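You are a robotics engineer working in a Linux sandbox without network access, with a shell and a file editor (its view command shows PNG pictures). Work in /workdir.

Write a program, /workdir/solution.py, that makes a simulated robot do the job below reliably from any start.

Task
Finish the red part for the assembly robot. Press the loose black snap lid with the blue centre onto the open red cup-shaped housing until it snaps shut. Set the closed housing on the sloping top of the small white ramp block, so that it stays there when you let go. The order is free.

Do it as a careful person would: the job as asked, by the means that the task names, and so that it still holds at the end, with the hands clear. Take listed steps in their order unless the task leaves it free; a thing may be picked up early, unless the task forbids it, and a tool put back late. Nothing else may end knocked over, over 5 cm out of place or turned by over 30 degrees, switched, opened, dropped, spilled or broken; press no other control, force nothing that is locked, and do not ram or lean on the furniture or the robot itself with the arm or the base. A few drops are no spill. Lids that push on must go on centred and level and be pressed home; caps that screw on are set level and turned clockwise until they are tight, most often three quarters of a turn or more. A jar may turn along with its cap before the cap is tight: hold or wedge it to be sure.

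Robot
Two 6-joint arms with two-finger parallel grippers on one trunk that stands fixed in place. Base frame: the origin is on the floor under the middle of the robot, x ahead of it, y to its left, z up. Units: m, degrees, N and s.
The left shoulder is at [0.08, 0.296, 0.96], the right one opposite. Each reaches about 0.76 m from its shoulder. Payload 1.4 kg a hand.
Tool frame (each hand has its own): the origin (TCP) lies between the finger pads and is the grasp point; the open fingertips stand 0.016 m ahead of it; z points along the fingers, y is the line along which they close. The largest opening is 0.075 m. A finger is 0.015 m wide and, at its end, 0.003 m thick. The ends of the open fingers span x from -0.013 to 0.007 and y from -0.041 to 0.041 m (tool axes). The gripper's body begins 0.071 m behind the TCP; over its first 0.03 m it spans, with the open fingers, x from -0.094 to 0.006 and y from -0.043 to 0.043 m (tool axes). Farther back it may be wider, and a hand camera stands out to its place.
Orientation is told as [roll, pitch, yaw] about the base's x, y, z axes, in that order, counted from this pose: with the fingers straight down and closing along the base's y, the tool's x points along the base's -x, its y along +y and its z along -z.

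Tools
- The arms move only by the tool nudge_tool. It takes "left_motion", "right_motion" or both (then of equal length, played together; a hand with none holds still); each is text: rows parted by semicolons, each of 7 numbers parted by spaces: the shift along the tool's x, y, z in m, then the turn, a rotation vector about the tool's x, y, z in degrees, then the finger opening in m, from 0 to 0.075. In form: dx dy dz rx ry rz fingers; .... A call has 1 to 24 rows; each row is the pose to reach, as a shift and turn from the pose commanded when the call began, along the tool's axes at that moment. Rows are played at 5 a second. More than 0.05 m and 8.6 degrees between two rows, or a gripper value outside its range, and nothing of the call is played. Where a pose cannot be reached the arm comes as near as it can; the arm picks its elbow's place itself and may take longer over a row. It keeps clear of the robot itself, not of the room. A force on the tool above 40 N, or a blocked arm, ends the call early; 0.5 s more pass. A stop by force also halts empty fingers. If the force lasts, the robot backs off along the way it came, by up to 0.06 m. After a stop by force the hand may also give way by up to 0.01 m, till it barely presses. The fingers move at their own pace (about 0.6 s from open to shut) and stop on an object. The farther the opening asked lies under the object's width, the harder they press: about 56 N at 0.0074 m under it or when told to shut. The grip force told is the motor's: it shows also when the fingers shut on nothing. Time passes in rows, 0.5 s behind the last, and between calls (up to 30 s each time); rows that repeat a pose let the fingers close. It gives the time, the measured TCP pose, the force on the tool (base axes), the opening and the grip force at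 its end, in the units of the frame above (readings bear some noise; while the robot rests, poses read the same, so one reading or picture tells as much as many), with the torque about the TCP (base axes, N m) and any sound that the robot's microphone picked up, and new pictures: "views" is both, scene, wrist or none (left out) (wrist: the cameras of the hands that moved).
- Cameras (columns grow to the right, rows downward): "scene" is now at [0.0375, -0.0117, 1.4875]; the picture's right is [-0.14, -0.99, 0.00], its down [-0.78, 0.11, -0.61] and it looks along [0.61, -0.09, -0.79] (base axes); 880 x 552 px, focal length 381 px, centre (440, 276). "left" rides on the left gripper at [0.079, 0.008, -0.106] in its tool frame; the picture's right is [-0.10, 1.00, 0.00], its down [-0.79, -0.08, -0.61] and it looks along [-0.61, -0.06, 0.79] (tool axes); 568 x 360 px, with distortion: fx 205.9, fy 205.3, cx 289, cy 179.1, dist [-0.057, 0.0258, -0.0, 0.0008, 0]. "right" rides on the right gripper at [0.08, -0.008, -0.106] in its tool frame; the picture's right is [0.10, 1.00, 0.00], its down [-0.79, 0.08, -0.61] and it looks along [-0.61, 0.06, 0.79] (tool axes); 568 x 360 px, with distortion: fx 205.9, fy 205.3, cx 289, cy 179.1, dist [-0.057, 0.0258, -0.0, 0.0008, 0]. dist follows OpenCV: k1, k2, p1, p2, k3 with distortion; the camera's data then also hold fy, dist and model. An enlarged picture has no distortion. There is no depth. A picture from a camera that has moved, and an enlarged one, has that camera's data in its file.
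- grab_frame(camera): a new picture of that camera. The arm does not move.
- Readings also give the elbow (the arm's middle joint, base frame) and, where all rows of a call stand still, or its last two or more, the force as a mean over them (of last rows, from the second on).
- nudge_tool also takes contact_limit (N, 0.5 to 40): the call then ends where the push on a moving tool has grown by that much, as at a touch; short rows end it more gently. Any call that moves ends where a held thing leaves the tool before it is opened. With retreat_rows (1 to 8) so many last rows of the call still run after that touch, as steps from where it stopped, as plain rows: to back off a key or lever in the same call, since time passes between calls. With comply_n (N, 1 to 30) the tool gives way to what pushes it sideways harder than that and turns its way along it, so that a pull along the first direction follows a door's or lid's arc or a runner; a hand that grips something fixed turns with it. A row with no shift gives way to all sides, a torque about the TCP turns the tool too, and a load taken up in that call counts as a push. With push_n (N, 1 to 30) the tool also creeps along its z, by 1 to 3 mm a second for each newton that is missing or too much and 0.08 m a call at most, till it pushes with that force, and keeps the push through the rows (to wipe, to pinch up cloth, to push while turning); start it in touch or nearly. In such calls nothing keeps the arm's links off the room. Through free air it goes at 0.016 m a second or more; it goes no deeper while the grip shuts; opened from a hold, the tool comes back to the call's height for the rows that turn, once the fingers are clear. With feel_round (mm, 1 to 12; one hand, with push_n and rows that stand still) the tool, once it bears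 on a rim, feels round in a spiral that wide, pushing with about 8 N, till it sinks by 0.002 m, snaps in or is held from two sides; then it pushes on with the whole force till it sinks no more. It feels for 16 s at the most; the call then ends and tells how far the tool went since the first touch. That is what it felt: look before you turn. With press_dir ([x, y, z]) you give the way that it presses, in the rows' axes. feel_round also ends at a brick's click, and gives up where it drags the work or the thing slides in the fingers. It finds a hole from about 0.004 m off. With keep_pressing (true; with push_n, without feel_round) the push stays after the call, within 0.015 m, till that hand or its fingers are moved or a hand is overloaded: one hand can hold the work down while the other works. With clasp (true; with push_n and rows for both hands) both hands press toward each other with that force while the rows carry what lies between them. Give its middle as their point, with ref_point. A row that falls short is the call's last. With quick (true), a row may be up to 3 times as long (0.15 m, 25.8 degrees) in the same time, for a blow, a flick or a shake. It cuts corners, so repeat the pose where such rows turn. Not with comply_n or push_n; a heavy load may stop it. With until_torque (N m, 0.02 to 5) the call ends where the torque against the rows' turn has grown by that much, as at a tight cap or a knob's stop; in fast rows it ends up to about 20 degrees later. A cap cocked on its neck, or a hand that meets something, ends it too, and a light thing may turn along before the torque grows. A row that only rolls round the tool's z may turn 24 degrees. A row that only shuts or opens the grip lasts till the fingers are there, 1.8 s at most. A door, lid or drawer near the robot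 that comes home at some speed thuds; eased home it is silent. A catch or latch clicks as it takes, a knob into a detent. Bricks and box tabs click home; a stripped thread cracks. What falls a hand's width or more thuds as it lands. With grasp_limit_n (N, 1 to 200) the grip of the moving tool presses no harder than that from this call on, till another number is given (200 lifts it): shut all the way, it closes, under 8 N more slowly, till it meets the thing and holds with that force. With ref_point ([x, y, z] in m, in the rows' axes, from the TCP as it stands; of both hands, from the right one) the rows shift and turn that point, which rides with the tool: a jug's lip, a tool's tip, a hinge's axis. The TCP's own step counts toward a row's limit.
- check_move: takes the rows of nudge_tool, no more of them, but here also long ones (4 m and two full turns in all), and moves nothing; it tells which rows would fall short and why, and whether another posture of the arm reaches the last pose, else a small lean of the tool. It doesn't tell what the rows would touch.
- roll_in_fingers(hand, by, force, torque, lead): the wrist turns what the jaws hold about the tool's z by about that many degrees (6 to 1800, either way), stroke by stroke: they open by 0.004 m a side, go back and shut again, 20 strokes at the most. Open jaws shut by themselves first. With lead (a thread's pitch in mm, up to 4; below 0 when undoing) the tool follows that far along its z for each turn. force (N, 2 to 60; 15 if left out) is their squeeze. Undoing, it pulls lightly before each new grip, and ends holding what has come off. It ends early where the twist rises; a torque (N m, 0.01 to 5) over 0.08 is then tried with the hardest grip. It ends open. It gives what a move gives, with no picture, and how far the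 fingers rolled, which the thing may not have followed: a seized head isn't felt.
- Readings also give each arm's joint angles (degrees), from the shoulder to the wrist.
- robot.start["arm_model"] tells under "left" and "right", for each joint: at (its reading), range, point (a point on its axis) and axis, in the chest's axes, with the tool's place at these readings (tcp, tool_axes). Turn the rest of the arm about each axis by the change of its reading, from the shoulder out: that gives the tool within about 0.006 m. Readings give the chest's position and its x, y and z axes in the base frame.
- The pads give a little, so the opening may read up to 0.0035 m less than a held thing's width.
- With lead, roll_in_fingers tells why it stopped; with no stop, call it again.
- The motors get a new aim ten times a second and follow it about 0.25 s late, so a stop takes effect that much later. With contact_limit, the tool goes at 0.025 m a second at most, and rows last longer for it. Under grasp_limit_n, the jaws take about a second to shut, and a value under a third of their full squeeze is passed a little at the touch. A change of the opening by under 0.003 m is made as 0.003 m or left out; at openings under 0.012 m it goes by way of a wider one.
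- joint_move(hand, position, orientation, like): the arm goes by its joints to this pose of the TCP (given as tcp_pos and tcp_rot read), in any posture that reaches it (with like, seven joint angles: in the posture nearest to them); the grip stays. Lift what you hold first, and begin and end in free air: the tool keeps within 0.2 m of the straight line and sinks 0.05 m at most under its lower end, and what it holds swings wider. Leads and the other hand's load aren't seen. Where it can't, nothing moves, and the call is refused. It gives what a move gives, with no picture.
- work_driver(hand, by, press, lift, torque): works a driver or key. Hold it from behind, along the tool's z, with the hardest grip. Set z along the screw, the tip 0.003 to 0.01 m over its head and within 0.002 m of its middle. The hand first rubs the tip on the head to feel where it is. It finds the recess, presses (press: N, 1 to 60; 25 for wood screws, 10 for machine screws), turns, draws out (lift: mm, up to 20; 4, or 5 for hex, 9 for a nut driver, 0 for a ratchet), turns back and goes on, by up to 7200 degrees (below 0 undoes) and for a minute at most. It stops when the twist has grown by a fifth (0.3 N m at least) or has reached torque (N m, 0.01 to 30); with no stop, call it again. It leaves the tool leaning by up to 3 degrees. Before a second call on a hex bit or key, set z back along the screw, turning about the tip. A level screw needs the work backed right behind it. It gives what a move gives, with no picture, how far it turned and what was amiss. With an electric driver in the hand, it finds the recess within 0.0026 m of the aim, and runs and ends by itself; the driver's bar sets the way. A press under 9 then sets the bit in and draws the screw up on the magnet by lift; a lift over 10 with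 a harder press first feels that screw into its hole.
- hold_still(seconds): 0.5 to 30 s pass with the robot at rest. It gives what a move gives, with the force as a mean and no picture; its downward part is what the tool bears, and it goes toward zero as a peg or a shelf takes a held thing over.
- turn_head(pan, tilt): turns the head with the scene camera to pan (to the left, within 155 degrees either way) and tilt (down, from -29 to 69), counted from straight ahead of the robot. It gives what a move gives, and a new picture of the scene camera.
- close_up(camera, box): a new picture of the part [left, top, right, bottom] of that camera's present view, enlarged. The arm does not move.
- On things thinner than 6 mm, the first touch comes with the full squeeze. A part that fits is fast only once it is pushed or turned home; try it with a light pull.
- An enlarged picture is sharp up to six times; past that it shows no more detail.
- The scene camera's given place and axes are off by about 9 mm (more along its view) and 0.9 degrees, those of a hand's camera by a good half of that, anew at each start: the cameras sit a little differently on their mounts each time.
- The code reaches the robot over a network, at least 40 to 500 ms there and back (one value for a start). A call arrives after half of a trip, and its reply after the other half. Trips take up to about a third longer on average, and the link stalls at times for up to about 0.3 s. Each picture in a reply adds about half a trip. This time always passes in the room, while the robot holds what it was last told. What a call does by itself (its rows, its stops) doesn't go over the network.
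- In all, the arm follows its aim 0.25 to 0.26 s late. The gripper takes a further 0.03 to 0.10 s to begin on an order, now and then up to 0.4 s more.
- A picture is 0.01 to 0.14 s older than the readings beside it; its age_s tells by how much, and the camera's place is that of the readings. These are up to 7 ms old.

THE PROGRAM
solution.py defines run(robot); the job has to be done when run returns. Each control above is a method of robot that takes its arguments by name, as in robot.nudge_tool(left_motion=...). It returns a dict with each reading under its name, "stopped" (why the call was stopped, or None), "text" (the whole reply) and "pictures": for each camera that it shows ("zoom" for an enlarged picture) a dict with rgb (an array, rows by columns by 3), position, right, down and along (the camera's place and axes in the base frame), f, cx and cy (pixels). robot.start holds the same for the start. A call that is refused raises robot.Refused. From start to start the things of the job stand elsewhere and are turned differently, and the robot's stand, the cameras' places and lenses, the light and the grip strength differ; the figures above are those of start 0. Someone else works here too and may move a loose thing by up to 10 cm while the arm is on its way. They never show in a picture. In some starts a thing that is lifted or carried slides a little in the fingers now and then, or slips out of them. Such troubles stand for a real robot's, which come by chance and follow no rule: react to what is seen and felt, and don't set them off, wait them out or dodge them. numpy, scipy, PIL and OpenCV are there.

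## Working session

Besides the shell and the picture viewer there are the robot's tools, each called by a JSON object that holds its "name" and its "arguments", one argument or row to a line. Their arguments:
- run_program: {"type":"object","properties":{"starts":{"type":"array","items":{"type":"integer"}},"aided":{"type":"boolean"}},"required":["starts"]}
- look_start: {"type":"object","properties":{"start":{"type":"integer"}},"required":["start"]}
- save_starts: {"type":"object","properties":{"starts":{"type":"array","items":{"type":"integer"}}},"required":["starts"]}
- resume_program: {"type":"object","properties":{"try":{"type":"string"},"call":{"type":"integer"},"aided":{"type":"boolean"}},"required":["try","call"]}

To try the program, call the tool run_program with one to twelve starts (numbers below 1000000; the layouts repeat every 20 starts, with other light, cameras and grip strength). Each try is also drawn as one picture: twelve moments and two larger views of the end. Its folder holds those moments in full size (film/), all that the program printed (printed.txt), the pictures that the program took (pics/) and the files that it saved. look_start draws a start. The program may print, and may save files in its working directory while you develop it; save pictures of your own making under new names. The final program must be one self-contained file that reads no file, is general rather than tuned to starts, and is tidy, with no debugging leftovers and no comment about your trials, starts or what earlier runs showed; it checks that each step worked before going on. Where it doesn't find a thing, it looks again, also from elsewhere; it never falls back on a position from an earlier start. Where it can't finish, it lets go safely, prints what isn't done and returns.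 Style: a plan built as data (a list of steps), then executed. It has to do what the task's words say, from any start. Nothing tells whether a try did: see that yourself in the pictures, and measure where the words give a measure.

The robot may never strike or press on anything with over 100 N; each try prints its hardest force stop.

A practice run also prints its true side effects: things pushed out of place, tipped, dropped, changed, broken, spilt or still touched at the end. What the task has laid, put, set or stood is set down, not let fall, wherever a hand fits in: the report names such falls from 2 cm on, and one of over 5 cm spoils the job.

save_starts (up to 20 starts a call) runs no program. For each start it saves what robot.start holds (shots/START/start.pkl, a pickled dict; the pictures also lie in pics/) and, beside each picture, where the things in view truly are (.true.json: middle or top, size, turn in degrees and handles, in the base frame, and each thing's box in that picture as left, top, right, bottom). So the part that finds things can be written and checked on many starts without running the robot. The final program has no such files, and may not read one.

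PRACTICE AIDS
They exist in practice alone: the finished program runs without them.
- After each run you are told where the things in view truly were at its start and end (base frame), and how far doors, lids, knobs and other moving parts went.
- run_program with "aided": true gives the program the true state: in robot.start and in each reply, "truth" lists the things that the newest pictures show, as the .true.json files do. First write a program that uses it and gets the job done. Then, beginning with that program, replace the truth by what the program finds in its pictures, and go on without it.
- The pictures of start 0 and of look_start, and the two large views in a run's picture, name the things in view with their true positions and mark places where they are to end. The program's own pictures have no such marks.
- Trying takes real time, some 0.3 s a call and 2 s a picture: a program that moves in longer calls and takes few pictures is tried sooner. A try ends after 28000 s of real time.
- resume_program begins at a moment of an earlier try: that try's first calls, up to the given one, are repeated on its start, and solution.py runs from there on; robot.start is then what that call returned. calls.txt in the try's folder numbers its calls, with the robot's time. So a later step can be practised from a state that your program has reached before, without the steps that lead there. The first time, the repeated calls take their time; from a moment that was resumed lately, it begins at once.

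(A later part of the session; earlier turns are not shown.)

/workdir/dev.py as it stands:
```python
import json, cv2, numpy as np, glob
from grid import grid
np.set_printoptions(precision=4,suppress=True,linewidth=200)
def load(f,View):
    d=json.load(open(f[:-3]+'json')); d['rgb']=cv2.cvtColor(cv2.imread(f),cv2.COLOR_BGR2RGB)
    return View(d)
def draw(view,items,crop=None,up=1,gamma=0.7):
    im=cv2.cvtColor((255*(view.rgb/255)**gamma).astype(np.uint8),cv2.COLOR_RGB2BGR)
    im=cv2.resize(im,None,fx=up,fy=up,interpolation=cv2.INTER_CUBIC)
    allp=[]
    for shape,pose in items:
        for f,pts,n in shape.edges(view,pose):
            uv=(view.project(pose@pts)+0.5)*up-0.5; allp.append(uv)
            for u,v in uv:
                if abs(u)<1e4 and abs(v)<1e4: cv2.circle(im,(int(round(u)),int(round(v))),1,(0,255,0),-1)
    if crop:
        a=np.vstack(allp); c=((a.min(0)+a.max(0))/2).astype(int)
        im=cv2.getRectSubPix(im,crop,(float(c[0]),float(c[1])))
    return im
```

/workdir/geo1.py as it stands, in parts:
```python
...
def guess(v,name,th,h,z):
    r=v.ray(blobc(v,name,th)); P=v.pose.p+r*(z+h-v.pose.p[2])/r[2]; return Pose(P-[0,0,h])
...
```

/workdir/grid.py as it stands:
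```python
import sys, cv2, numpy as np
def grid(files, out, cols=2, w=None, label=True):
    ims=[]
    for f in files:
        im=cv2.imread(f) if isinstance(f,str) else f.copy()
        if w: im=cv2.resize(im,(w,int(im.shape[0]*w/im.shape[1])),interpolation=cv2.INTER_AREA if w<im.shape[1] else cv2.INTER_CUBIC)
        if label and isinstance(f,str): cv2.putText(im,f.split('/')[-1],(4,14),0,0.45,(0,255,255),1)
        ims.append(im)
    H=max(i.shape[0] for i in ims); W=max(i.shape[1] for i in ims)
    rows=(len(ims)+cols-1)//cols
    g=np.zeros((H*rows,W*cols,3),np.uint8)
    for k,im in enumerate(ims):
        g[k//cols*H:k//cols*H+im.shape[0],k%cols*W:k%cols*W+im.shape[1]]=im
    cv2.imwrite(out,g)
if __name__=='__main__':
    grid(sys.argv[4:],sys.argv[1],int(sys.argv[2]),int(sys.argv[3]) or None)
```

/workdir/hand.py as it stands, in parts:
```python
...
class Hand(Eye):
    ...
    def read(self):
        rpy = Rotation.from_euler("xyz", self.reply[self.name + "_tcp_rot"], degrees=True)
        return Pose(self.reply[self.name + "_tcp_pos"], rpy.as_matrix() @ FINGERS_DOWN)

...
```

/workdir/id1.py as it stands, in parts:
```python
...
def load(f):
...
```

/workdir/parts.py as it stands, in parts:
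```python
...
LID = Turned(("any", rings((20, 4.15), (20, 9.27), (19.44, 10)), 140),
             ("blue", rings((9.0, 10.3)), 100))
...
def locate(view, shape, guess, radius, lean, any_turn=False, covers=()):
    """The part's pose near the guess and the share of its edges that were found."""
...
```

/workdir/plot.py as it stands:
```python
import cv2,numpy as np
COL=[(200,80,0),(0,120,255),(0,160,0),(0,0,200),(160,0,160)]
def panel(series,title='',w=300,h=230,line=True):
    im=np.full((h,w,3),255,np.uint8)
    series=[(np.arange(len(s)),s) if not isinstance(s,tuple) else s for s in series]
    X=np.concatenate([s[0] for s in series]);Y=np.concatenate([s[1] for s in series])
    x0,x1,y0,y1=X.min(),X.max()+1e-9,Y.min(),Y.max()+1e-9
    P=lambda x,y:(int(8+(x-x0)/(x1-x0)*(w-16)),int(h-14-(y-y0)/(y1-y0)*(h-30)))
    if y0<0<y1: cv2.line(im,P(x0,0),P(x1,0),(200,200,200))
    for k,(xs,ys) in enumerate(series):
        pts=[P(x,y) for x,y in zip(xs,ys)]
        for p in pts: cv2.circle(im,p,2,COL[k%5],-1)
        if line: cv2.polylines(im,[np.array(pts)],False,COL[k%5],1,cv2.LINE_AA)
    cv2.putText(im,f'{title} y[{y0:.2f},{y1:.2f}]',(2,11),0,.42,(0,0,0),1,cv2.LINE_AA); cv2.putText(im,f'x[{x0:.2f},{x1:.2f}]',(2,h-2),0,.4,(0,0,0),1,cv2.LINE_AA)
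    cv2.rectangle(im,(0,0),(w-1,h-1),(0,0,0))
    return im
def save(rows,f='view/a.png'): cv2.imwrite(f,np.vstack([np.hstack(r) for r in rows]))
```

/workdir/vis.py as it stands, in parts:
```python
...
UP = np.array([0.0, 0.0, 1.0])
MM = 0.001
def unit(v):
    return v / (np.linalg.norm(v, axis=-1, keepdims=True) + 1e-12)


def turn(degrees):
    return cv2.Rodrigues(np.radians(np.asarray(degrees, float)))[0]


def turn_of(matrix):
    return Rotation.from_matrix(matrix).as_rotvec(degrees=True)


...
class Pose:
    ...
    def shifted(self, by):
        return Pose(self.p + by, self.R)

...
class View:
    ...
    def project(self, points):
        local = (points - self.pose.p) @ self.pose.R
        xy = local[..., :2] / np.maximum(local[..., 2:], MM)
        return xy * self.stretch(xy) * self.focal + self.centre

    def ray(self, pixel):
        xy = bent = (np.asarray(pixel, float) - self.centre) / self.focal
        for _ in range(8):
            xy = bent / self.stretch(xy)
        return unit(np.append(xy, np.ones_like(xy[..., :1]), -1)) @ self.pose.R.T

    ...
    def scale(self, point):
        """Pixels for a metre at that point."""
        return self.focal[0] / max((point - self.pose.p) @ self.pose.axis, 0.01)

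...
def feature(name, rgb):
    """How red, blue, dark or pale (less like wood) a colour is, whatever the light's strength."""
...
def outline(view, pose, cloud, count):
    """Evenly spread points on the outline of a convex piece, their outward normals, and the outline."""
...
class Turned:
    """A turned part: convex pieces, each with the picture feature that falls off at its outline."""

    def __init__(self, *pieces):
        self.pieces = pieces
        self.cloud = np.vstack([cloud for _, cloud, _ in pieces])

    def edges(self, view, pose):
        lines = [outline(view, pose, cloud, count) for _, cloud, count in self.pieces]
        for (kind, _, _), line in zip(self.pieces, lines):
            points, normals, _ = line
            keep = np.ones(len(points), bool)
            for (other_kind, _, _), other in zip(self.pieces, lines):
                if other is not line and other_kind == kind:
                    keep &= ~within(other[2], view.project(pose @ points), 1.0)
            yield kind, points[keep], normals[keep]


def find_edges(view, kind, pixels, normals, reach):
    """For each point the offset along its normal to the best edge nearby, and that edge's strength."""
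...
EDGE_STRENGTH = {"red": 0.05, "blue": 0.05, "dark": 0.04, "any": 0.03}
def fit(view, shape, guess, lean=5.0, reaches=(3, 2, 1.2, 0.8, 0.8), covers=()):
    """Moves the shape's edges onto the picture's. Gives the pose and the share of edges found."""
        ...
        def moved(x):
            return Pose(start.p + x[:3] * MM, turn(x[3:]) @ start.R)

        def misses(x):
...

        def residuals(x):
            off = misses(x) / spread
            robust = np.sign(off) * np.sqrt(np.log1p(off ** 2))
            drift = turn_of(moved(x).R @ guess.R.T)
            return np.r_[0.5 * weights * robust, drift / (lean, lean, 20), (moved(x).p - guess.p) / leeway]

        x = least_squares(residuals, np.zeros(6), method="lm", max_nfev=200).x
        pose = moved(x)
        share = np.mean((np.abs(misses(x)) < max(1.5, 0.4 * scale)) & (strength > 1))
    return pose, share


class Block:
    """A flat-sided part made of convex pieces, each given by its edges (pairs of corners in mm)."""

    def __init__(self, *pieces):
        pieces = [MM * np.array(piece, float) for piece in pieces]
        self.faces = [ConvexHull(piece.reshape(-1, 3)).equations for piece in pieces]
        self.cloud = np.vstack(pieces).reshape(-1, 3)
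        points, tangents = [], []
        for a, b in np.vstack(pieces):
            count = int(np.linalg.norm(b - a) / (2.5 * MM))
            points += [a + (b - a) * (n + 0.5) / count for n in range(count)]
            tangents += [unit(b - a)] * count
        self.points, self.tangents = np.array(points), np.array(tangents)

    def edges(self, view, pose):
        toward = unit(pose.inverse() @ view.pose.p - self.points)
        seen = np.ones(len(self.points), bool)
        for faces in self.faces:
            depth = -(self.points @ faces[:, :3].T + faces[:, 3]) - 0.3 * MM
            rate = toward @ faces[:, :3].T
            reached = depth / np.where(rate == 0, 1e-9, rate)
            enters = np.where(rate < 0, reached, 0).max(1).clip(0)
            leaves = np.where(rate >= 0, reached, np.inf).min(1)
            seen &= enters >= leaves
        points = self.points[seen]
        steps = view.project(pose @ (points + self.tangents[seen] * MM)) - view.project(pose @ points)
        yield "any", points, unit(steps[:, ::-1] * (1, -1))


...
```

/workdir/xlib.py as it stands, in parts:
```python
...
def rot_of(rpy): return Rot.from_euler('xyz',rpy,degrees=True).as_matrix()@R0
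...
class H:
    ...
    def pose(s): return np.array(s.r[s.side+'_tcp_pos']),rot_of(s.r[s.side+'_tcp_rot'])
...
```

```bash
cd /workdir && cat > id3.py <<'E'
from id1 import *
A,L=load(sys.argv[1])
L=[l for l in L if 'seen' in l]
a=np.radians(35); B=np.array([[np.cos(a),np.sin(a),0],[-np.sin(a),np.cos(a),0],[0,0,1]])
c0=L[0]['cmd'][0]; p0=np.array(L[0]['right_tcp_pos']); 
def hs(l): return np.array(l['right_tcp_pos'])+rot_of(l['right_tcp_rot'])@l['skew']@l['seen'][0]
for l in L:
    p=np.array(l['right_tcp_pos'])
    print(l['tag'],'cmd',(B@(l['cmd'][0]-c0)*1000).round(1),'read',(B@(p-p0)*1000).round(1),'true',(B@(p-p0-hs(l)+hs(L[0]))*1000).round(1),'e',l['qc']-l['qr'],'q',l['q'])
E
python3 id3.py runs/010_start24/log.pkl
```

```text
ax2 cmd [0. 0. 0.] read [0. 0. 0.] true [0. 0. 0.] e [-0.11  0.42 -0.7   0.8  -0.36 -0.35] q [34.9 41.8 50.9 61.  90.4 -0.8]
ax2 cmd [ 0. -0.  2.] read [-1.4 -0.2  2.8] true [-1.6 -0.1  3. ] e [-0.09  0.4  -0.41  0.23 -0.35 -0.32] q [34.9 41.9 50.  62.  90.4 -0.8]
ax2 cmd [ 0. -0.  4.] read [-1.8 -0.6  4.4] true [-2.  -0.1  4.6] e [-0.04  0.58 -0.8   0.45 -0.33 -0.28] q [34.8 41.9 49.6 62.4 90.3 -0.8]
ax2 cmd [ 0. -0.  6.] read [-1.1 -0.5  8.9] true [-1.5 -0.1  9.4] e [-0.06  0.76 -0.64  0.51 -0.33 -0.3 ] q [34.8 42.  48.4 63.2 90.3 -0.8]
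ax2 cmd [ 0.1 -0.   8. ] read [-1.6 -0.6 10.4] true [-2.1 -0.1 10.8] e [-0.05  0.86 -0.91  0.57 -0.33 -0.29] q [34.8 42.1 47.9 63.7 90.3 -0.8]
ax2 cmd [ 0.1 -0.  10. ] read [-1.2 -0.8 13. ] true [-1.5 -0.1 13.6] e [-0.02  0.81 -0.7   0.52 -0.32 -0.27] q [34.8 42.5 46.7 64.5 90.3 -0.8]
ax2 cmd [ 0.1 -0.   8. ] read [-1.2 -1.  12.8] true [-1.4 -0.1 13.4] e [ 0.01  0.64  0.02 -0.03 -0.3  -0.24] q [34.8 42.4 46.8 64.4 90.3 -0.8]
ax2 cmd [ 0. -0.  6.] read [-1.5 -1.1  9.7] true [-1.6 -0.2 10. ] e [ 0.02  0.37  0.3  -0.34 -0.3  -0.23] q [34.7 42.4 47.6 63.9 90.3 -0.8]
ax2 cmd [ 0. -0.  4.] read [-2.2 -0.9  4.3] true [-2.1 -0.2  4.6] e [-0.01  0.27 -0.21 -0.13 -0.32 -0.25] q [34.8 42.3 48.8 63.1 90.3 -0.8]
ax2 cmd [ 0. -0.  2.] read [-1.9 -0.8  0.7] true [-2.1 -0.2  0.9] e [-0.03  0.11 -0.29  0.   -0.33 -0.27] q [34.8 42.3 49.7 62.5 90.3 -0.8]
ax2 cmd [0. 0. 0.] read [-2.3 -0.5 -1.6] true [-2.  -0.2 -1.5] e [-0.06  0.13 -0.36 -0.04 -0.34 -0.3 ] q [34.8 42.2 50.2 62.  90.3 -0.8]
ax2 cmd [ 0.1  0.  -2. ] read [-1.5 -0.3 -3.3] true [-1.5 -0.2 -3.3] e [-0.08 -0.19  0.26 -0.34 -0.35 -0.31] q [34.8 42.2 50.7 61.6 90.3 -0.8]
ax2 cmd [ 0.1  0.  -4. ] read [-1.7 -0.5 -4.6] true [-1.3 -0.1 -4.9] e [-0.05 -0.14  0.33 -0.47 -0.34 -0.29] q [34.8 42.2 51.1 61.2 90.3 -0.8]
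ax2 cmd [ 0.1  0.  -6. ] read [-1.2 -0.5 -7.6] true [-1.1 -0.1 -7.7] e [-0.06 -0.4   0.57 -0.54 -0.34 -0.29] q [34.8 42.2 51.7 60.6 90.3 -0.8]
ax2 cmd [ 0.1  0.  -8. ] read [-1.1 -0.5 -9. ] true [-0.8 -0.  -8.8] e [-0.06 -0.32  0.55 -0.5  -0.34 -0.29] q [34.8 42.2 52.  60.3 90.3 -0.8]
ax2 cmd [  0.1   0.  -10. ] read [ -1.9  -0.8 -13.5] true [ -1.5  -0.1 -13.6] e [-0.03 -0.35  0.1  -0.32 -0.33 -0.26] q [34.8 42.1 53.1 59.6 90.3 -0.8]
ax2 cmd [  0.1   0.  -12. ] read [ -1.8  -0.8 -16.2] true [ -1.2  -0.1 -16.2] e [-0.02 -0.48  0.19 -0.38 -0.33 -0.25] q [34.8 42.1 53.7 59.  90.3 -0.8]
ax2 cmd [  0.1   0.  -14. ] read [ -1.5  -0.6 -18.2] true [ -1.   -0.  -18.6] e [-0.04 -0.56  0.32 -0.44 -0.34 -0.27] q [34.8 42.  54.3 58.5 90.3 -0.8]
ax2 cmd [  0.1   0.  -12. ] read [ -1.5  -0.8 -18.1] true [ -1.   -0.  -18.6] e [-0.02 -0.49 -0.24  0.05 -0.33 -0.26] q [34.8 42.  54.3 58.5 90.3 -0.8]
ax2 cmd [  0.1   0.  -10. ] read [ -1.7  -1.2 -18.1] true [ -1.3  -0.1 -18.6] e [ 0.02 -0.35 -0.93  0.61 -0.32 -0.22] q [34.8 42.1 54.3 58.6 90.3 -0.8]
ax2 cmd [ 0.1  0.  -8. ] read [ -2.1  -0.4 -16.8] true [ -1.8  -0.1 -17.1] e [-0.07 -0.3  -1.14  0.67 -0.36 -0.3 ] q [34.8 42.1 53.9 59.  90.3 -0.8]
ax2 cmd [ 0.1  0.  -6. ] read [ -1.5  -1.1 -12.2] true [ -1.4  -0.1 -12.6] e [ 0.02 -0.33 -0.56  0.31 -0.32 -0.22] q [34.7 42.1 52.9 59.8 90.3 -0.9]
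ax2 cmd [ 0.  0. -4.] read [-1.4 -1.1 -9.8] true [-1.2 -0.2 -9.9] e [ 0.02 -0.1  -0.91  0.64 -0.31 -0.23] q [34.8 42.1 52.4 60.1 90.3 -0.9]
ax2 cmd [ 0.  0. -2.] read [-1.5 -1.4 -6. ] true [-1.3 -0.2 -5.9] e [ 0.05 -0.01 -0.66  0.41 -0.3  -0.19] q [34.7 42.2 51.4 61.  90.3 -0.9]
ax0 cmd [ 1.3 -0.8 -2. ] read [-0.2 -1.5 -1.2] true [-0.3 -0.2 -0.9] e [-0.04  0.41 -0.42  0.23 -0.33 -0.28] q [34.7 42.2 50.3 61.5 90.3 -0.9]
ax0 cmd [ 2.5 -1.7 -2. ] read [-0.1 -1.7 -1.3] true [-0.2 -0.2 -0.9] e [-0.11  0.85 -1.19  0.57 -0.36 -0.34] q [34.7 42.2 50.3 61.5 90.3 -0.9]
ax0 cmd [ 3.7 -2.6 -2. ] read [ 0.9 -2.4 -0.2] true [ 0.8 -0.6  0.2] e [-0.14  1.01 -1.24  0.56 -0.37 -0.37] q [34.6 42.4 49.8 61.6 90.2 -1. ]
ax0 cmd [ 4.9 -3.4 -2. ] read [ 2.5 -2.9  0.8] true [ 2.5 -0.9  1.3] e [-0.21  1.13 -1.28  0.68 -0.5  -0.44] q [34.5 42.8 48.9 62.  90.2 -1.1]
ax0 cmd [ 6.2 -4.3 -2. ] read [ 4.3 -4.3  0.6] true [ 4.3 -2.5  1.2] e [-0.1   1.12 -1.34  0.85 -0.34 -0.34] q [34.4 43.4 48.  62.3 90.2 -1.2]
ax0 cmd [ 7.4 -5.1 -2.1] read [ 5.8 -5.2  1.4] true [ 6.2 -2.9  1.9] e [-0.14  0.79 -0.56  0.3  -0.46 -0.37] q [34.3 44.1 46.5 63.  90.1 -1.3]
ax0 cmd [ 6.2 -4.3 -2. ] read [ 5.8 -4.7  0.6] true [ 5.7 -3.   1.1] e [-0.1   0.22  0.28 -0.07 -0.45 -0.34] q [34.3 44.1 46.8 63.  90.1 -1.2]
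ax0 cmd [ 4.9 -3.4 -2. ] read [ 3.4 -4.5 -3. ] true [ 3.8 -3.2 -3. ] e [ 0.01 -0.06  0.09 -0.2  -0.31 -0.23] q [34.3 44.  47.6 62.8 90.1 -1.3]
ax0 cmd [ 3.7 -2.6 -2. ] read [ 2.1 -3.3 -7.4] true [ 2.3 -3.3 -7.6] e [-0.03 -0.49 -0.06 -0.12 -0.3  -0.17] q [34.5 43.9 48.6 62.4 90.1 -1.2]
ax0 cmd [ 2.5 -1.7 -2. ] read [ 0.9 -2.6 -9.8] true [  1.4  -3.3 -10.1] e [-0.01 -0.81  0.01 -0.18 -0.25 -0.06] q [34.6 43.8 49.4 62.  90.2 -1.2]
ax0 cmd [ 1.3 -0.8 -2.1] read [-0.9 -2.4 -9.6] true [-0.4 -3.3 -9.8] e [ 0.08 -0.64 -0.24 -0.1  -0.21  0.02] q [34.6 43.3 50.1 61.8 90.2 -1.2]
ax0 cmd [ 0.   0.  -2.1] read [-1.6 -1.3 -9.2] true [-1.5 -2.3 -9.4] e [ 0.05 -0.82  0.18 -0.33 -0.18  0.08] q [34.7 42.9 50.7 61.6 90.2 -1.2]
ax0 cmd [-1.2  0.9 -2.1] read [-3.1 -0.9 -9.6] true [ -2.7  -1.8 -10.1] e [ 0.12 -0.87  0.2  -0.39 -0.11  0.23] q [34.8 42.5 51.5 61.2 90.2 -1.2]
ax0 cmd [-2.4  1.7 -2.1] read [-4.3 -0.2 -8.9] true [-4.1 -1.3 -9.6] e [ 0.13 -0.77  0.16 -0.36 -0.1   0.25] q [34.8 42.1 52.1 61.1 90.2 -1.2]
ax0 cmd [-3.7  2.6 -2.1] read [-5.4  0.3 -9.7] true [ -5.2  -0.7 -10.1] e [ 0.19 -0.75 -0.06 -0.16 -0.08  0.29] q [34.9 41.6 53.  60.6 90.2 -1.1]
ax0 cmd [-4.9  3.5 -2.1] read [-6.8  1.5 -9.8] true [ -6.6   0.2 -10.4] e [ 0.15 -0.7  -0.17 -0.1  -0.05  0.35] q [35.  41.2 53.8 60.3 90.2 -1.1]
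ax0 cmd [-6.1  4.3 -2.2] read [-8.1  2.2 -9.4] true [-7.7  1.2 -9.9] e [ 0.2  -0.7  -0.07 -0.2   0.07  0.39] q [35.1 40.8 54.3 60.1 90.2 -1. ]
ax0 cmd [-7.3  5.2 -2.2] read [-8.7  3.6 -8.7] true [-8.8  2.6 -9.1] e [ 0.13 -0.94  0.49 -0.52  0.05  0.34] q [35.3 40.5 54.7 60.  90.2 -0.8]
ax0 cmd [-6.1  4.3 -2.2] read [-8.7  3.3 -8.7] true [-8.8  2.6 -9.1] e [ 0.07 -0.54 -0.19 -0.25  0.02  0.28] q [35.2 40.5 54.6 60.  90.2 -0.9]
ax0 cmd [-4.9  3.5 -2.1] read [-7.7  3.3 -7.2] true [-7.9  2.8 -7.7] e [-0.03 -0.11 -0.64  0.08 -0.02  0.18] q [35.2 40.6 54.3 60.1 90.2 -0.9]
ax0 cmd [-3.7  2.6 -2.1] read [-6.7  2.5 -6. ] true [-6.9  2.8 -6. ] e [-0.04  0.19 -0.92  0.26 -0.07  0.08] q [35.1 40.6 54.  60.1 90.2 -0.9]
ax0 cmd [-2.4  1.7 -2.1] read [-5.6  2.  -3.5] true [-5.7  2.9 -3.5] e [-0.09  0.68 -1.28  0.53 -0.12 -0.05] q [35.1 40.6 53.5 60.2 90.2 -0.9]
ax0 cmd [-1.2  0.9 -2.1] read [-3.6  1.7 -0.2] true [-3.7  3.  -0.2] e [-0.15  0.96 -1.14  0.6  -0.14 -0.12] q [35.  40.8 52.7 60.3 90.2 -0.9]
ax0 cmd [ 0.   0.  -2.1] read [-1.7  1.3  1.1] true [-2.1  3.1  1.4] e [-0.22  0.82 -0.63  0.34 -0.17 -0.17] q [35.  41.2 51.6 60.9 90.2 -0.9]
ax1 cmd [ 0.9  1.2 -2.1] read [-1.8  1.8  1.1] true [-2.   3.   1.4] e [-0.13  1.13 -1.16  0.56 -0.13 -0.09] q [35.  41.2 51.6 60.8 90.2 -0.9]
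ax1 cmd [ 1.7  2.5 -2.1] read [-0.8  2.2 -0.6] true [-0.9  3.1 -0.2] e [-0.03  1.05 -1.39  0.77 -0.09 -0.  ] q [35.1 41.6 51.2 60.9 90.2 -0.9]
ax1 cmd [ 2.6  3.7 -2.2] read [0.7 3.1 0.4] true [0.3 3.2 0.7] e [ 0.02  0.94 -1.    0.59 -0.02  0.14] q [35.2 42.1 50.3 61.3 90.2 -0.9]
ax1 cmd [ 3.5  4.9 -2.2] read [1.6 3.7 1.3] true [1.4 3.3 1.5] e [ 0.1   0.84 -0.63  0.31  0.05  0.29] q [35.2 42.5 49.4 61.7 90.2 -0.8]
ax1 cmd [ 4.3  6.2 -2.2] read [1.7 4.7 1.1] true [1.4 4.2 1.4] e [ 0.13  1.16 -1.23  0.6   0.07  0.32] q [35.4 42.5 49.4 61.8 90.2 -0.7]
ax1 cmd [ 5.2  7.4 -2.2] read [3.2 4.9 1. ] true [2.8 4.6 1.3] e [ 0.24  1.1  -1.17  0.7   0.12  0.42] q [35.4 43.  48.6 62.  90.2 -0.7]
ax1 cmd [ 4.3  6.2 -2.2] read [3.1 4.8 1. ] true [2.8 4.6 1.3] e [ 0.12  0.81 -0.67  0.49  0.06  0.31] q [35.4 42.9 48.7 62.  90.2 -0.7]
ax1 cmd [ 3.5  4.9 -2.2] read [3.2 4.4 0.8] true [2.8 4.7 1.2] e [ 0.02  0.47 -0.14  0.29 -0.03  0.13] q [35.3 42.9 48.7 62.  90.2 -0.7]
ax1 cmd [ 2.6  3.7 -2.2] read [ 1.7  3.5 -1.2] true [ 1.7  4.6 -0.9] e [-0.03  0.2  -0.02  0.05 -0.05  0.09] q [35.2 42.9 49.2 61.9 90.2 -0.8]
ax1 cmd [ 1.8  2.5 -2.2] read [ 0.9  2.8 -3. ] true [ 0.6  4.4 -3. ] e [-0.07 -0.14  0.23 -0.16 -0.01 -0.03] q [35.1 42.9 49.6 61.9 90.2 -0.8]
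ax1 cmd [ 0.9  1.2 -2.2] read [-0.3  1.5 -5.7] true [-0.3  3.3 -5.8] e [-0.06 -0.45  0.24 -0.27 -0.06 -0.11] q [35.  42.8 50.1 61.7 90.2 -0.8]
ax1 cmd [ 0.   0.  -2.2] read [-0.6  0.8 -6.1] true [-0.7  2.5 -6.3] e [-0.14 -0.77  0.72 -0.53 -0.14 -0.28] q [34.9 42.8 50.3 61.7 90.2 -0.8]
ax1 cmd [-0.8 -1.2 -2.2] read [-2.  -1.1 -8.7] true [-1.8  0.6 -9. ] e [-0.11 -0.89  0.4  -0.39 -0.27 -0.33] q [34.7 42.7 50.9 61.5 90.1 -0.9]
ax1 cmd [-1.7 -2.5 -2.2] read [-2.9 -2.6 -9.1] true [-2.7 -0.8 -9.3] e [-0.07 -0.98  0.49 -0.48 -0.26 -0.3 ] q [34.6 42.5 51.4 61.3 90.1 -1. ]
ax1 cmd [-2.5 -3.7 -2.2] read [-3.9 -3.8 -9.6] true [-3.6 -2.4 -9.9] e [-0.11 -1.04  0.5  -0.53 -0.38 -0.33] q [34.4 42.2 52.  61.1 90.1 -1.2]
ax1 cmd [-3.4 -4.9 -2.2] read [ -5.2  -5.2 -10. ] true [ -4.8  -3.8 -10.4] e [-0.1  -0.72 -0.15 -0.09 -0.38 -0.32] q [34.2 41.7 52.9 60.6 90.1 -1.3]
ax1 cmd [-4.2 -6.2 -2.2] read [-5.3 -6.  -9.5] true [ -4.8  -4.7 -10. ] e [-0.15 -1.01  0.45 -0.41 -0.4  -0.37] q [34.2 41.6 53.  60.6 90.  -1.4]
ax1 cmd [-5.1 -7.4 -2.3] read [ -6.5  -6.9 -10.1] true [ -6.2  -5.6 -10.4] e [-0.19 -0.83  0.01 -0.15 -0.42 -0.4 ] q [34.1 41.2 53.7 60.3 90.  -1.5]
ax1 cmd [-4.2 -6.2 -2.2] read [ -6.5  -6.7 -10. ] true [ -6.2  -5.6 -10.3] e [-0.06 -0.57 -0.41  0.01 -0.37 -0.29] q [34.1 41.3 53.7 60.3 90.  -1.5]
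ax1 cmd [-3.4 -4.9 -2.2] read [-6.5 -6.  -9.8] true [ -6.1  -5.7 -10.1] e [ 0.01 -0.3  -0.83  0.16 -0.29 -0.13] q [34.1 41.3 53.6 60.3 90.  -1.5]
ax1 cmd [-2.5 -3.7 -2.2] read [-5.1 -5.1 -7.7] true [-4.9 -5.6 -7.9] e [ 0.07 -0.03 -0.91  0.37 -0.21  0.  ] q [34.2 41.3 53.2 60.3 90.  -1.5]
ax1 cmd [-1.7 -2.5 -2.2] read [-5.1 -4.7 -7.5] true [-4.7 -5.6 -7.6] e [ 0.17  0.28 -1.4   0.54 -0.17  0.09] q [34.3 41.3 53.1 60.3 90.  -1.4]
ax1 cmd [-0.8 -1.2 -2.2] read [-2.2 -3.8 -2.2] true [-2.  -5.1 -2. ] e [ 0.22  0.44 -0.66  0.45 -0.08  0.22] q [34.4 41.4 52.  60.6 90.  -1.4]
ax1 cmd [ 0.1  0.  -2.2] read [-1.9 -2.5 -2. ] true [-1.9 -3.5 -1.7] e [ 0.21  0.62 -0.92  0.53 -0.04  0.31] q [34.6 41.4 51.9 60.6 90.1 -1.4]
```

```bash
cd /workdir && grep -E "pic (9|10|11) " runs/009_start44/printed.txt; python3 grid.py view/a.png 3 560 runs/009_start44/dbg_0{05,07,09,11}.jpg runs/009_start24/dbg_0{05,11}.jpg; ls runs/009_start44/pics | tail -30 | tr '\n' ' '
```

```text
   pic 9  [ 0.4836 -0.0084  0.9501] lean [-0.4  0.6] 0.82
   pic 10  [ 0.4826 -0.0091  0.9153] lean [-0.2  0.3] 0.69
   pic 11  [ 0.4703 -0.0209  0.9506] lean [-0.7  0.7] 0.63
007_zoom.json 007_zoom.png 011_zoom.json 011_zoom.png 014_zoom.json 014_zoom.png 018_zoom.json 018_zoom.png 019_zoom.json 019_zoom.png 022_zoom.json 022_zoom.png 023_zoom.json 023_zoom.png 028_zoom.json 028_zoom.png 029_zoom.json 029_zoom.png 030_scene.json 030_scene.png 033_zoom.json 033_zoom.png 034_zoom.json 034_zoom.png 035_scene.json 035_scene.png 037_zoom.json 037_zoom.png 038_zoom.json 038_zoom.png 
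```

View /workdir/view/a.png

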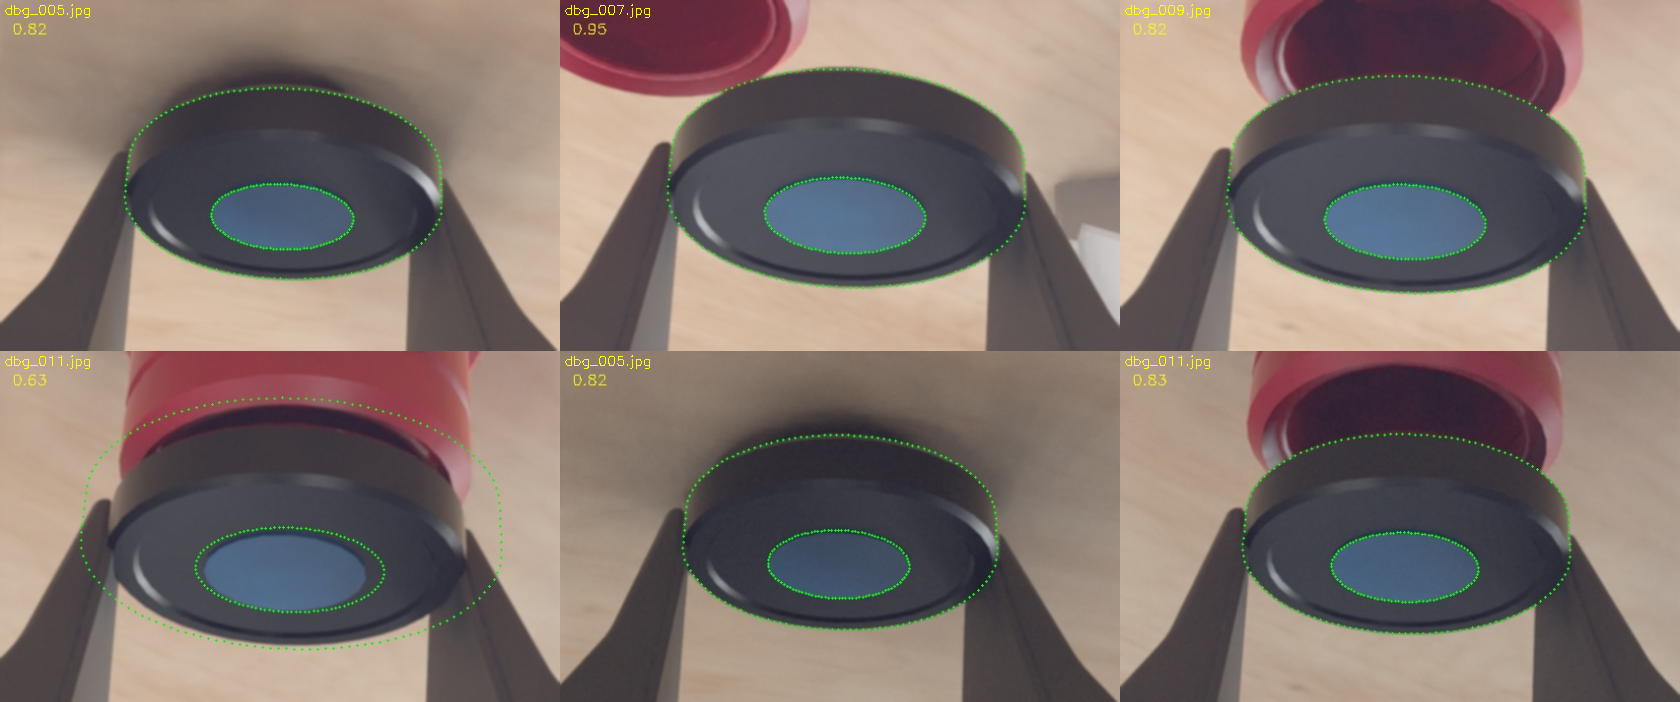

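```bash
cd /workdir && cat vis.py parts.py > V.py && cat > t2.py <<'E'
from V import *
from dev import *
v=load('runs/009_start44/pics/029_zoom.png',View)
v0=load('runs/009_start44/pics/023_zoom.png',View)
def blue_guess(v):
    m=feature('blue',v.rgb)>0.12
    n,l,st,c=cv2.connectedComponentsWithStats(m.astype(np.uint8)); k=1+np.argmax(st[1:,4]); 
    d=v.focal[0]*0.018/st[k,2]; r=v.ray(c[k]); return Pose(v.pose.p+r*d/(r@v.pose.axis)-UP*.01)
g=blue_guess(v); print(g.p)
ims=[]
for dd in (0,-.004,-.008,-.016):
    gg=g.shifted(unit(g.p-v.pose.p)*dd)
    for n in range(1,6):
        p,s=fit(v,LID,gg,6,reaches=(3,2,1.2,.8,.8)[:n]); print(dd,n,p.p,p.axis,round(s,2))
    ims.append(draw(v,[(LID,p)]))
grid(ims,'view/a.png',2,560)
print(locate(v,LID,g,.006,6)[0].p)
E
export OMP_NUM_THREADS=1; python3 t2.py
```

```text
[ 0.4779 -0.0102  0.9454]
0 1 [ 0.4715 -0.0159  0.95  ] [-0.0028 -0.012   0.9999] 0.7
0 2 [ 0.4651 -0.0219  0.955 ] [-0.0022  0.0041  1.    ] 0.78
0 3 [ 0.4653 -0.0214  0.9544] [0.0528 0.0644 0.9965] 0.39
0 4 [ 0.4671 -0.0195  0.9531] [0.0498 0.0453 0.9977] 0.54
0 5 [ 0.4663 -0.0204  0.9537] [0.0337 0.0457 0.9984] 0.57
-0.004 1 [ 0.4693 -0.0182  0.9518] [-0.0105  0.0028  0.9999] 0.71
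-0.004 2 [ 0.4659 -0.0211  0.9543] [-0.0052  0.0141  0.9999] 0.73
-0.004 3 [ 0.4671 -0.0194  0.9529] [0.0255 0.0662 0.9975] 0.45
-0.004 4 [ 0.4676 -0.0191  0.9527] [0.0206 0.0534 0.9984] 0.56
-0.004 5 [ 0.4659 -0.0209  0.9541] [0.0309 0.0436 0.9986] 0.62
-0.008 1 [ 0.4681 -0.0193  0.9528] [-0.0107  0.0041  0.9999] 0.71
-0.008 2 [ 0.4656 -0.0215  0.9546] [0.0015 0.0254 0.9997] 0.69
-0.008 3 [ 0.4676 -0.0192  0.9527] [0.0347 0.0626 0.9974] 0.43
-0.008 4 [ 0.4653 -0.0214  0.9546] [0.0219 0.0411 0.9989] 0.57
-0.008 5 [ 0.4664 -0.0204  0.9536] [0.0456 0.0611 0.9971] 0.48
-0.016 1 [ 0.465  -0.0218  0.9551] [ 0.0037 -0.0041  1.    ] 0.55
-0.016 2 [ 0.4639 -0.0226  0.9557] [0.0399 0.0118 0.9991] 0.6
-0.016 3 [ 0.4656 -0.021   0.9542] [0.0661 0.0432 0.9969] 0.45
-0.016 4 [ 0.4659 -0.0207  0.954 ] [0.0559 0.0362 0.9978] 0.52
-0.016 5 [ 0.4656 -0.0212  0.9543] [0.0548 0.0408 0.9977] 0.55
[ 0.4663 -0.0204  0.9537]
```

```bash
cd /workdir && cat > t2.py <<'E'
from V import *
from dev import *
v=load('runs/009_start44/pics/029_zoom.png',View)
ims=[]
for p,reach in ((Pose([0.4779,-0.0102,0.9454]),3),(Pose([0.4663,-0.0204,0.9537]),.8)):
    im=draw(v,[(LID,p)])
    for kind,pts,n in LID.edges(v,p):
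        px=v.project(p@pts); o,s=find_edges(v,kind,px,n,int(reach*v.scale(p.p)*MM))
        for a,b,c,d in zip(px,n,o,s/EDGE_STRENGTH[kind]):
            t=a+b*c; cv2.circle(im,(int(t[0]),int(t[1])),2,(0,0,255) if d>1 else (255,255,255),-1)
        print(kind,np.round(s/EDGE_STRENGTH[kind],1)[::4])
    ims.append(im)
grid(ims,'view/a.png',2,900)
print(v.size,v.focal)
E
export OMP_NUM_THREADS=1; python3 t2.py
```

```text
any [12.4  3.7  8.4 22.7 20.7 19.7 22.9 22.6 22.1 22.7 21.5 21.5 22.  18.9 21.   8.5  6.5 12.5  8.2  7.3 14.2 11.8 13.8 13.3 16.6 16.4 14.4 15.  10.3 12.1  8.5 14.3 12.7  7.9 12.7]
blue [1.7 1.7 1.8 1.5 1.2 0.  0.  1.8 1.8 1.9 1.9 1.9 0.  0.  0.7 1.2 1.1 1.1 1.5 1.6 1.7 1.8 1.9 1.7 1.8]
any [ 0.5  0.   1.8  0.6  0.3  0.   4.3  7.7 10.6 12.8 13.   9.   4.3  0.2  6.7  1.1 11.5 12.8  0.2  0.2  4.5  2.1  1.3  1.1  0.5  0.3  0.4  0.2  0.3  1.   1.6  4.9  0.2  0.2  0.2]
blue [1.7 1.6 1.5 0.  0.3 0.6 0.6 0.6 0.  0.  0.  0.1 0.  0.  0.1 0.1 0.  1.1 1.2 1.6 1.5 1.8 1.7 1.6 1.8]
[568 357] [1215.4 1215.4]
```

View /workdir/view/a.png

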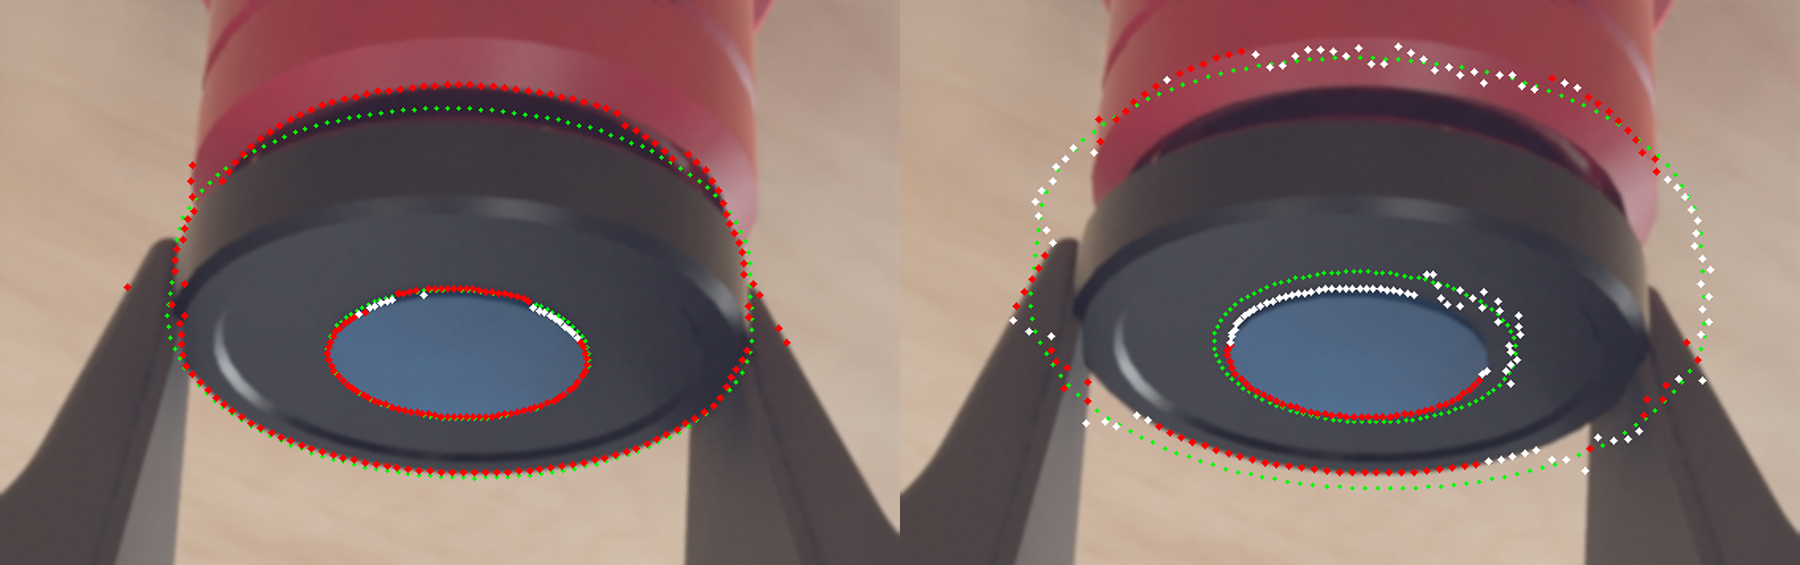

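```bash
cd /workdir && python3 - <<'E'
s=open('vis.py').read()
s=s.replace('''            return Pose(start.p + x[:3] * MM, turn(x[3:]) @ start.R)
''','''            return Pose(start.p + x[:3] * MM, start.R @ turn(x[3:] * shape.freedom))
''')
s=s.replace('''            drift = turn_of(moved(x).R @ guess.R.T)
            return np.r_[0.5 * weights * robust, drift / (lean, lean, 20), (moved(x).p - guess.p) / leeway]
''','''            pose = moved(x)
            return np.r_[0.5 * weights * robust, (pose.axis - guess.axis) / np.radians(lean), x[5] / 20,
                         (pose.p - guess.p) / leeway]
''')
s=s.replace('''falls off at its outline."""

''','''falls off at its outline."""

    freedom = np.array([1, 1, 0])

''')
s=s.replace('''(pairs of corners in mm)."""

''','''(pairs of corners in mm)."""

    freedom = np.array([1, 1, 1])

''')
open('vis.py','w').write(s)
E
cat vis.py parts.py > V.py && cat > t2.py <<'E'
from V import *
from dev import *
import time
v=load('runs/009_start44/pics/029_zoom.png',View)
g=Pose([0.4779,-0.0102,0.9454])
ims=[]
for dd in (0.004,0,-.004,-.008):
    gg=g.shifted(unit(g.p-v.pose.p)*dd)
    for reaches in ((3,2,1.2,.8,.8),(1,.8,.6)):
        t=time.time();p,s=fit(v,LID,gg,6,reaches=reaches); print(dd,p.p,p.axis,round(s,2),time.time()-t)
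        ims.append(draw(v,[(LID,p)]))
grid(ims,'view/a.png',4,450)
E
export OMP_NUM_THREADS=1; python3 t2.py
```

```text
0.004 [ 0.4791 -0.0091  0.9445] [0.0091 0.0079 0.9999] 0.88 0.06547999382019043
0.004 [ 0.4791 -0.0091  0.9445] [0.01   0.0082 0.9999] 0.88 0.029512405395507812
0 [ 0.4791 -0.0091  0.9445] [0.0091 0.0082 0.9999] 0.88 0.08429265022277832
0 [ 0.4791 -0.0091  0.9445] [0.0098 0.0081 0.9999] 0.9 0.032393693923950195
-0.004 [ 0.4791 -0.0091  0.9445] [0.0092 0.0082 0.9999] 0.88 0.0817728042602539
-0.004 [ 0.4791 -0.0091  0.9445] [0.0102 0.0082 0.9999] 0.89 0.043578386306762695
-0.008 [ 0.4791 -0.0091  0.9445] [0.0091 0.0083 0.9999] 0.88 0.07382631301879883
-0.008 [ 0.4781 -0.0099  0.9452] [0.0109 0.0165 0.9998] 0.73 0.08180713653564453
```

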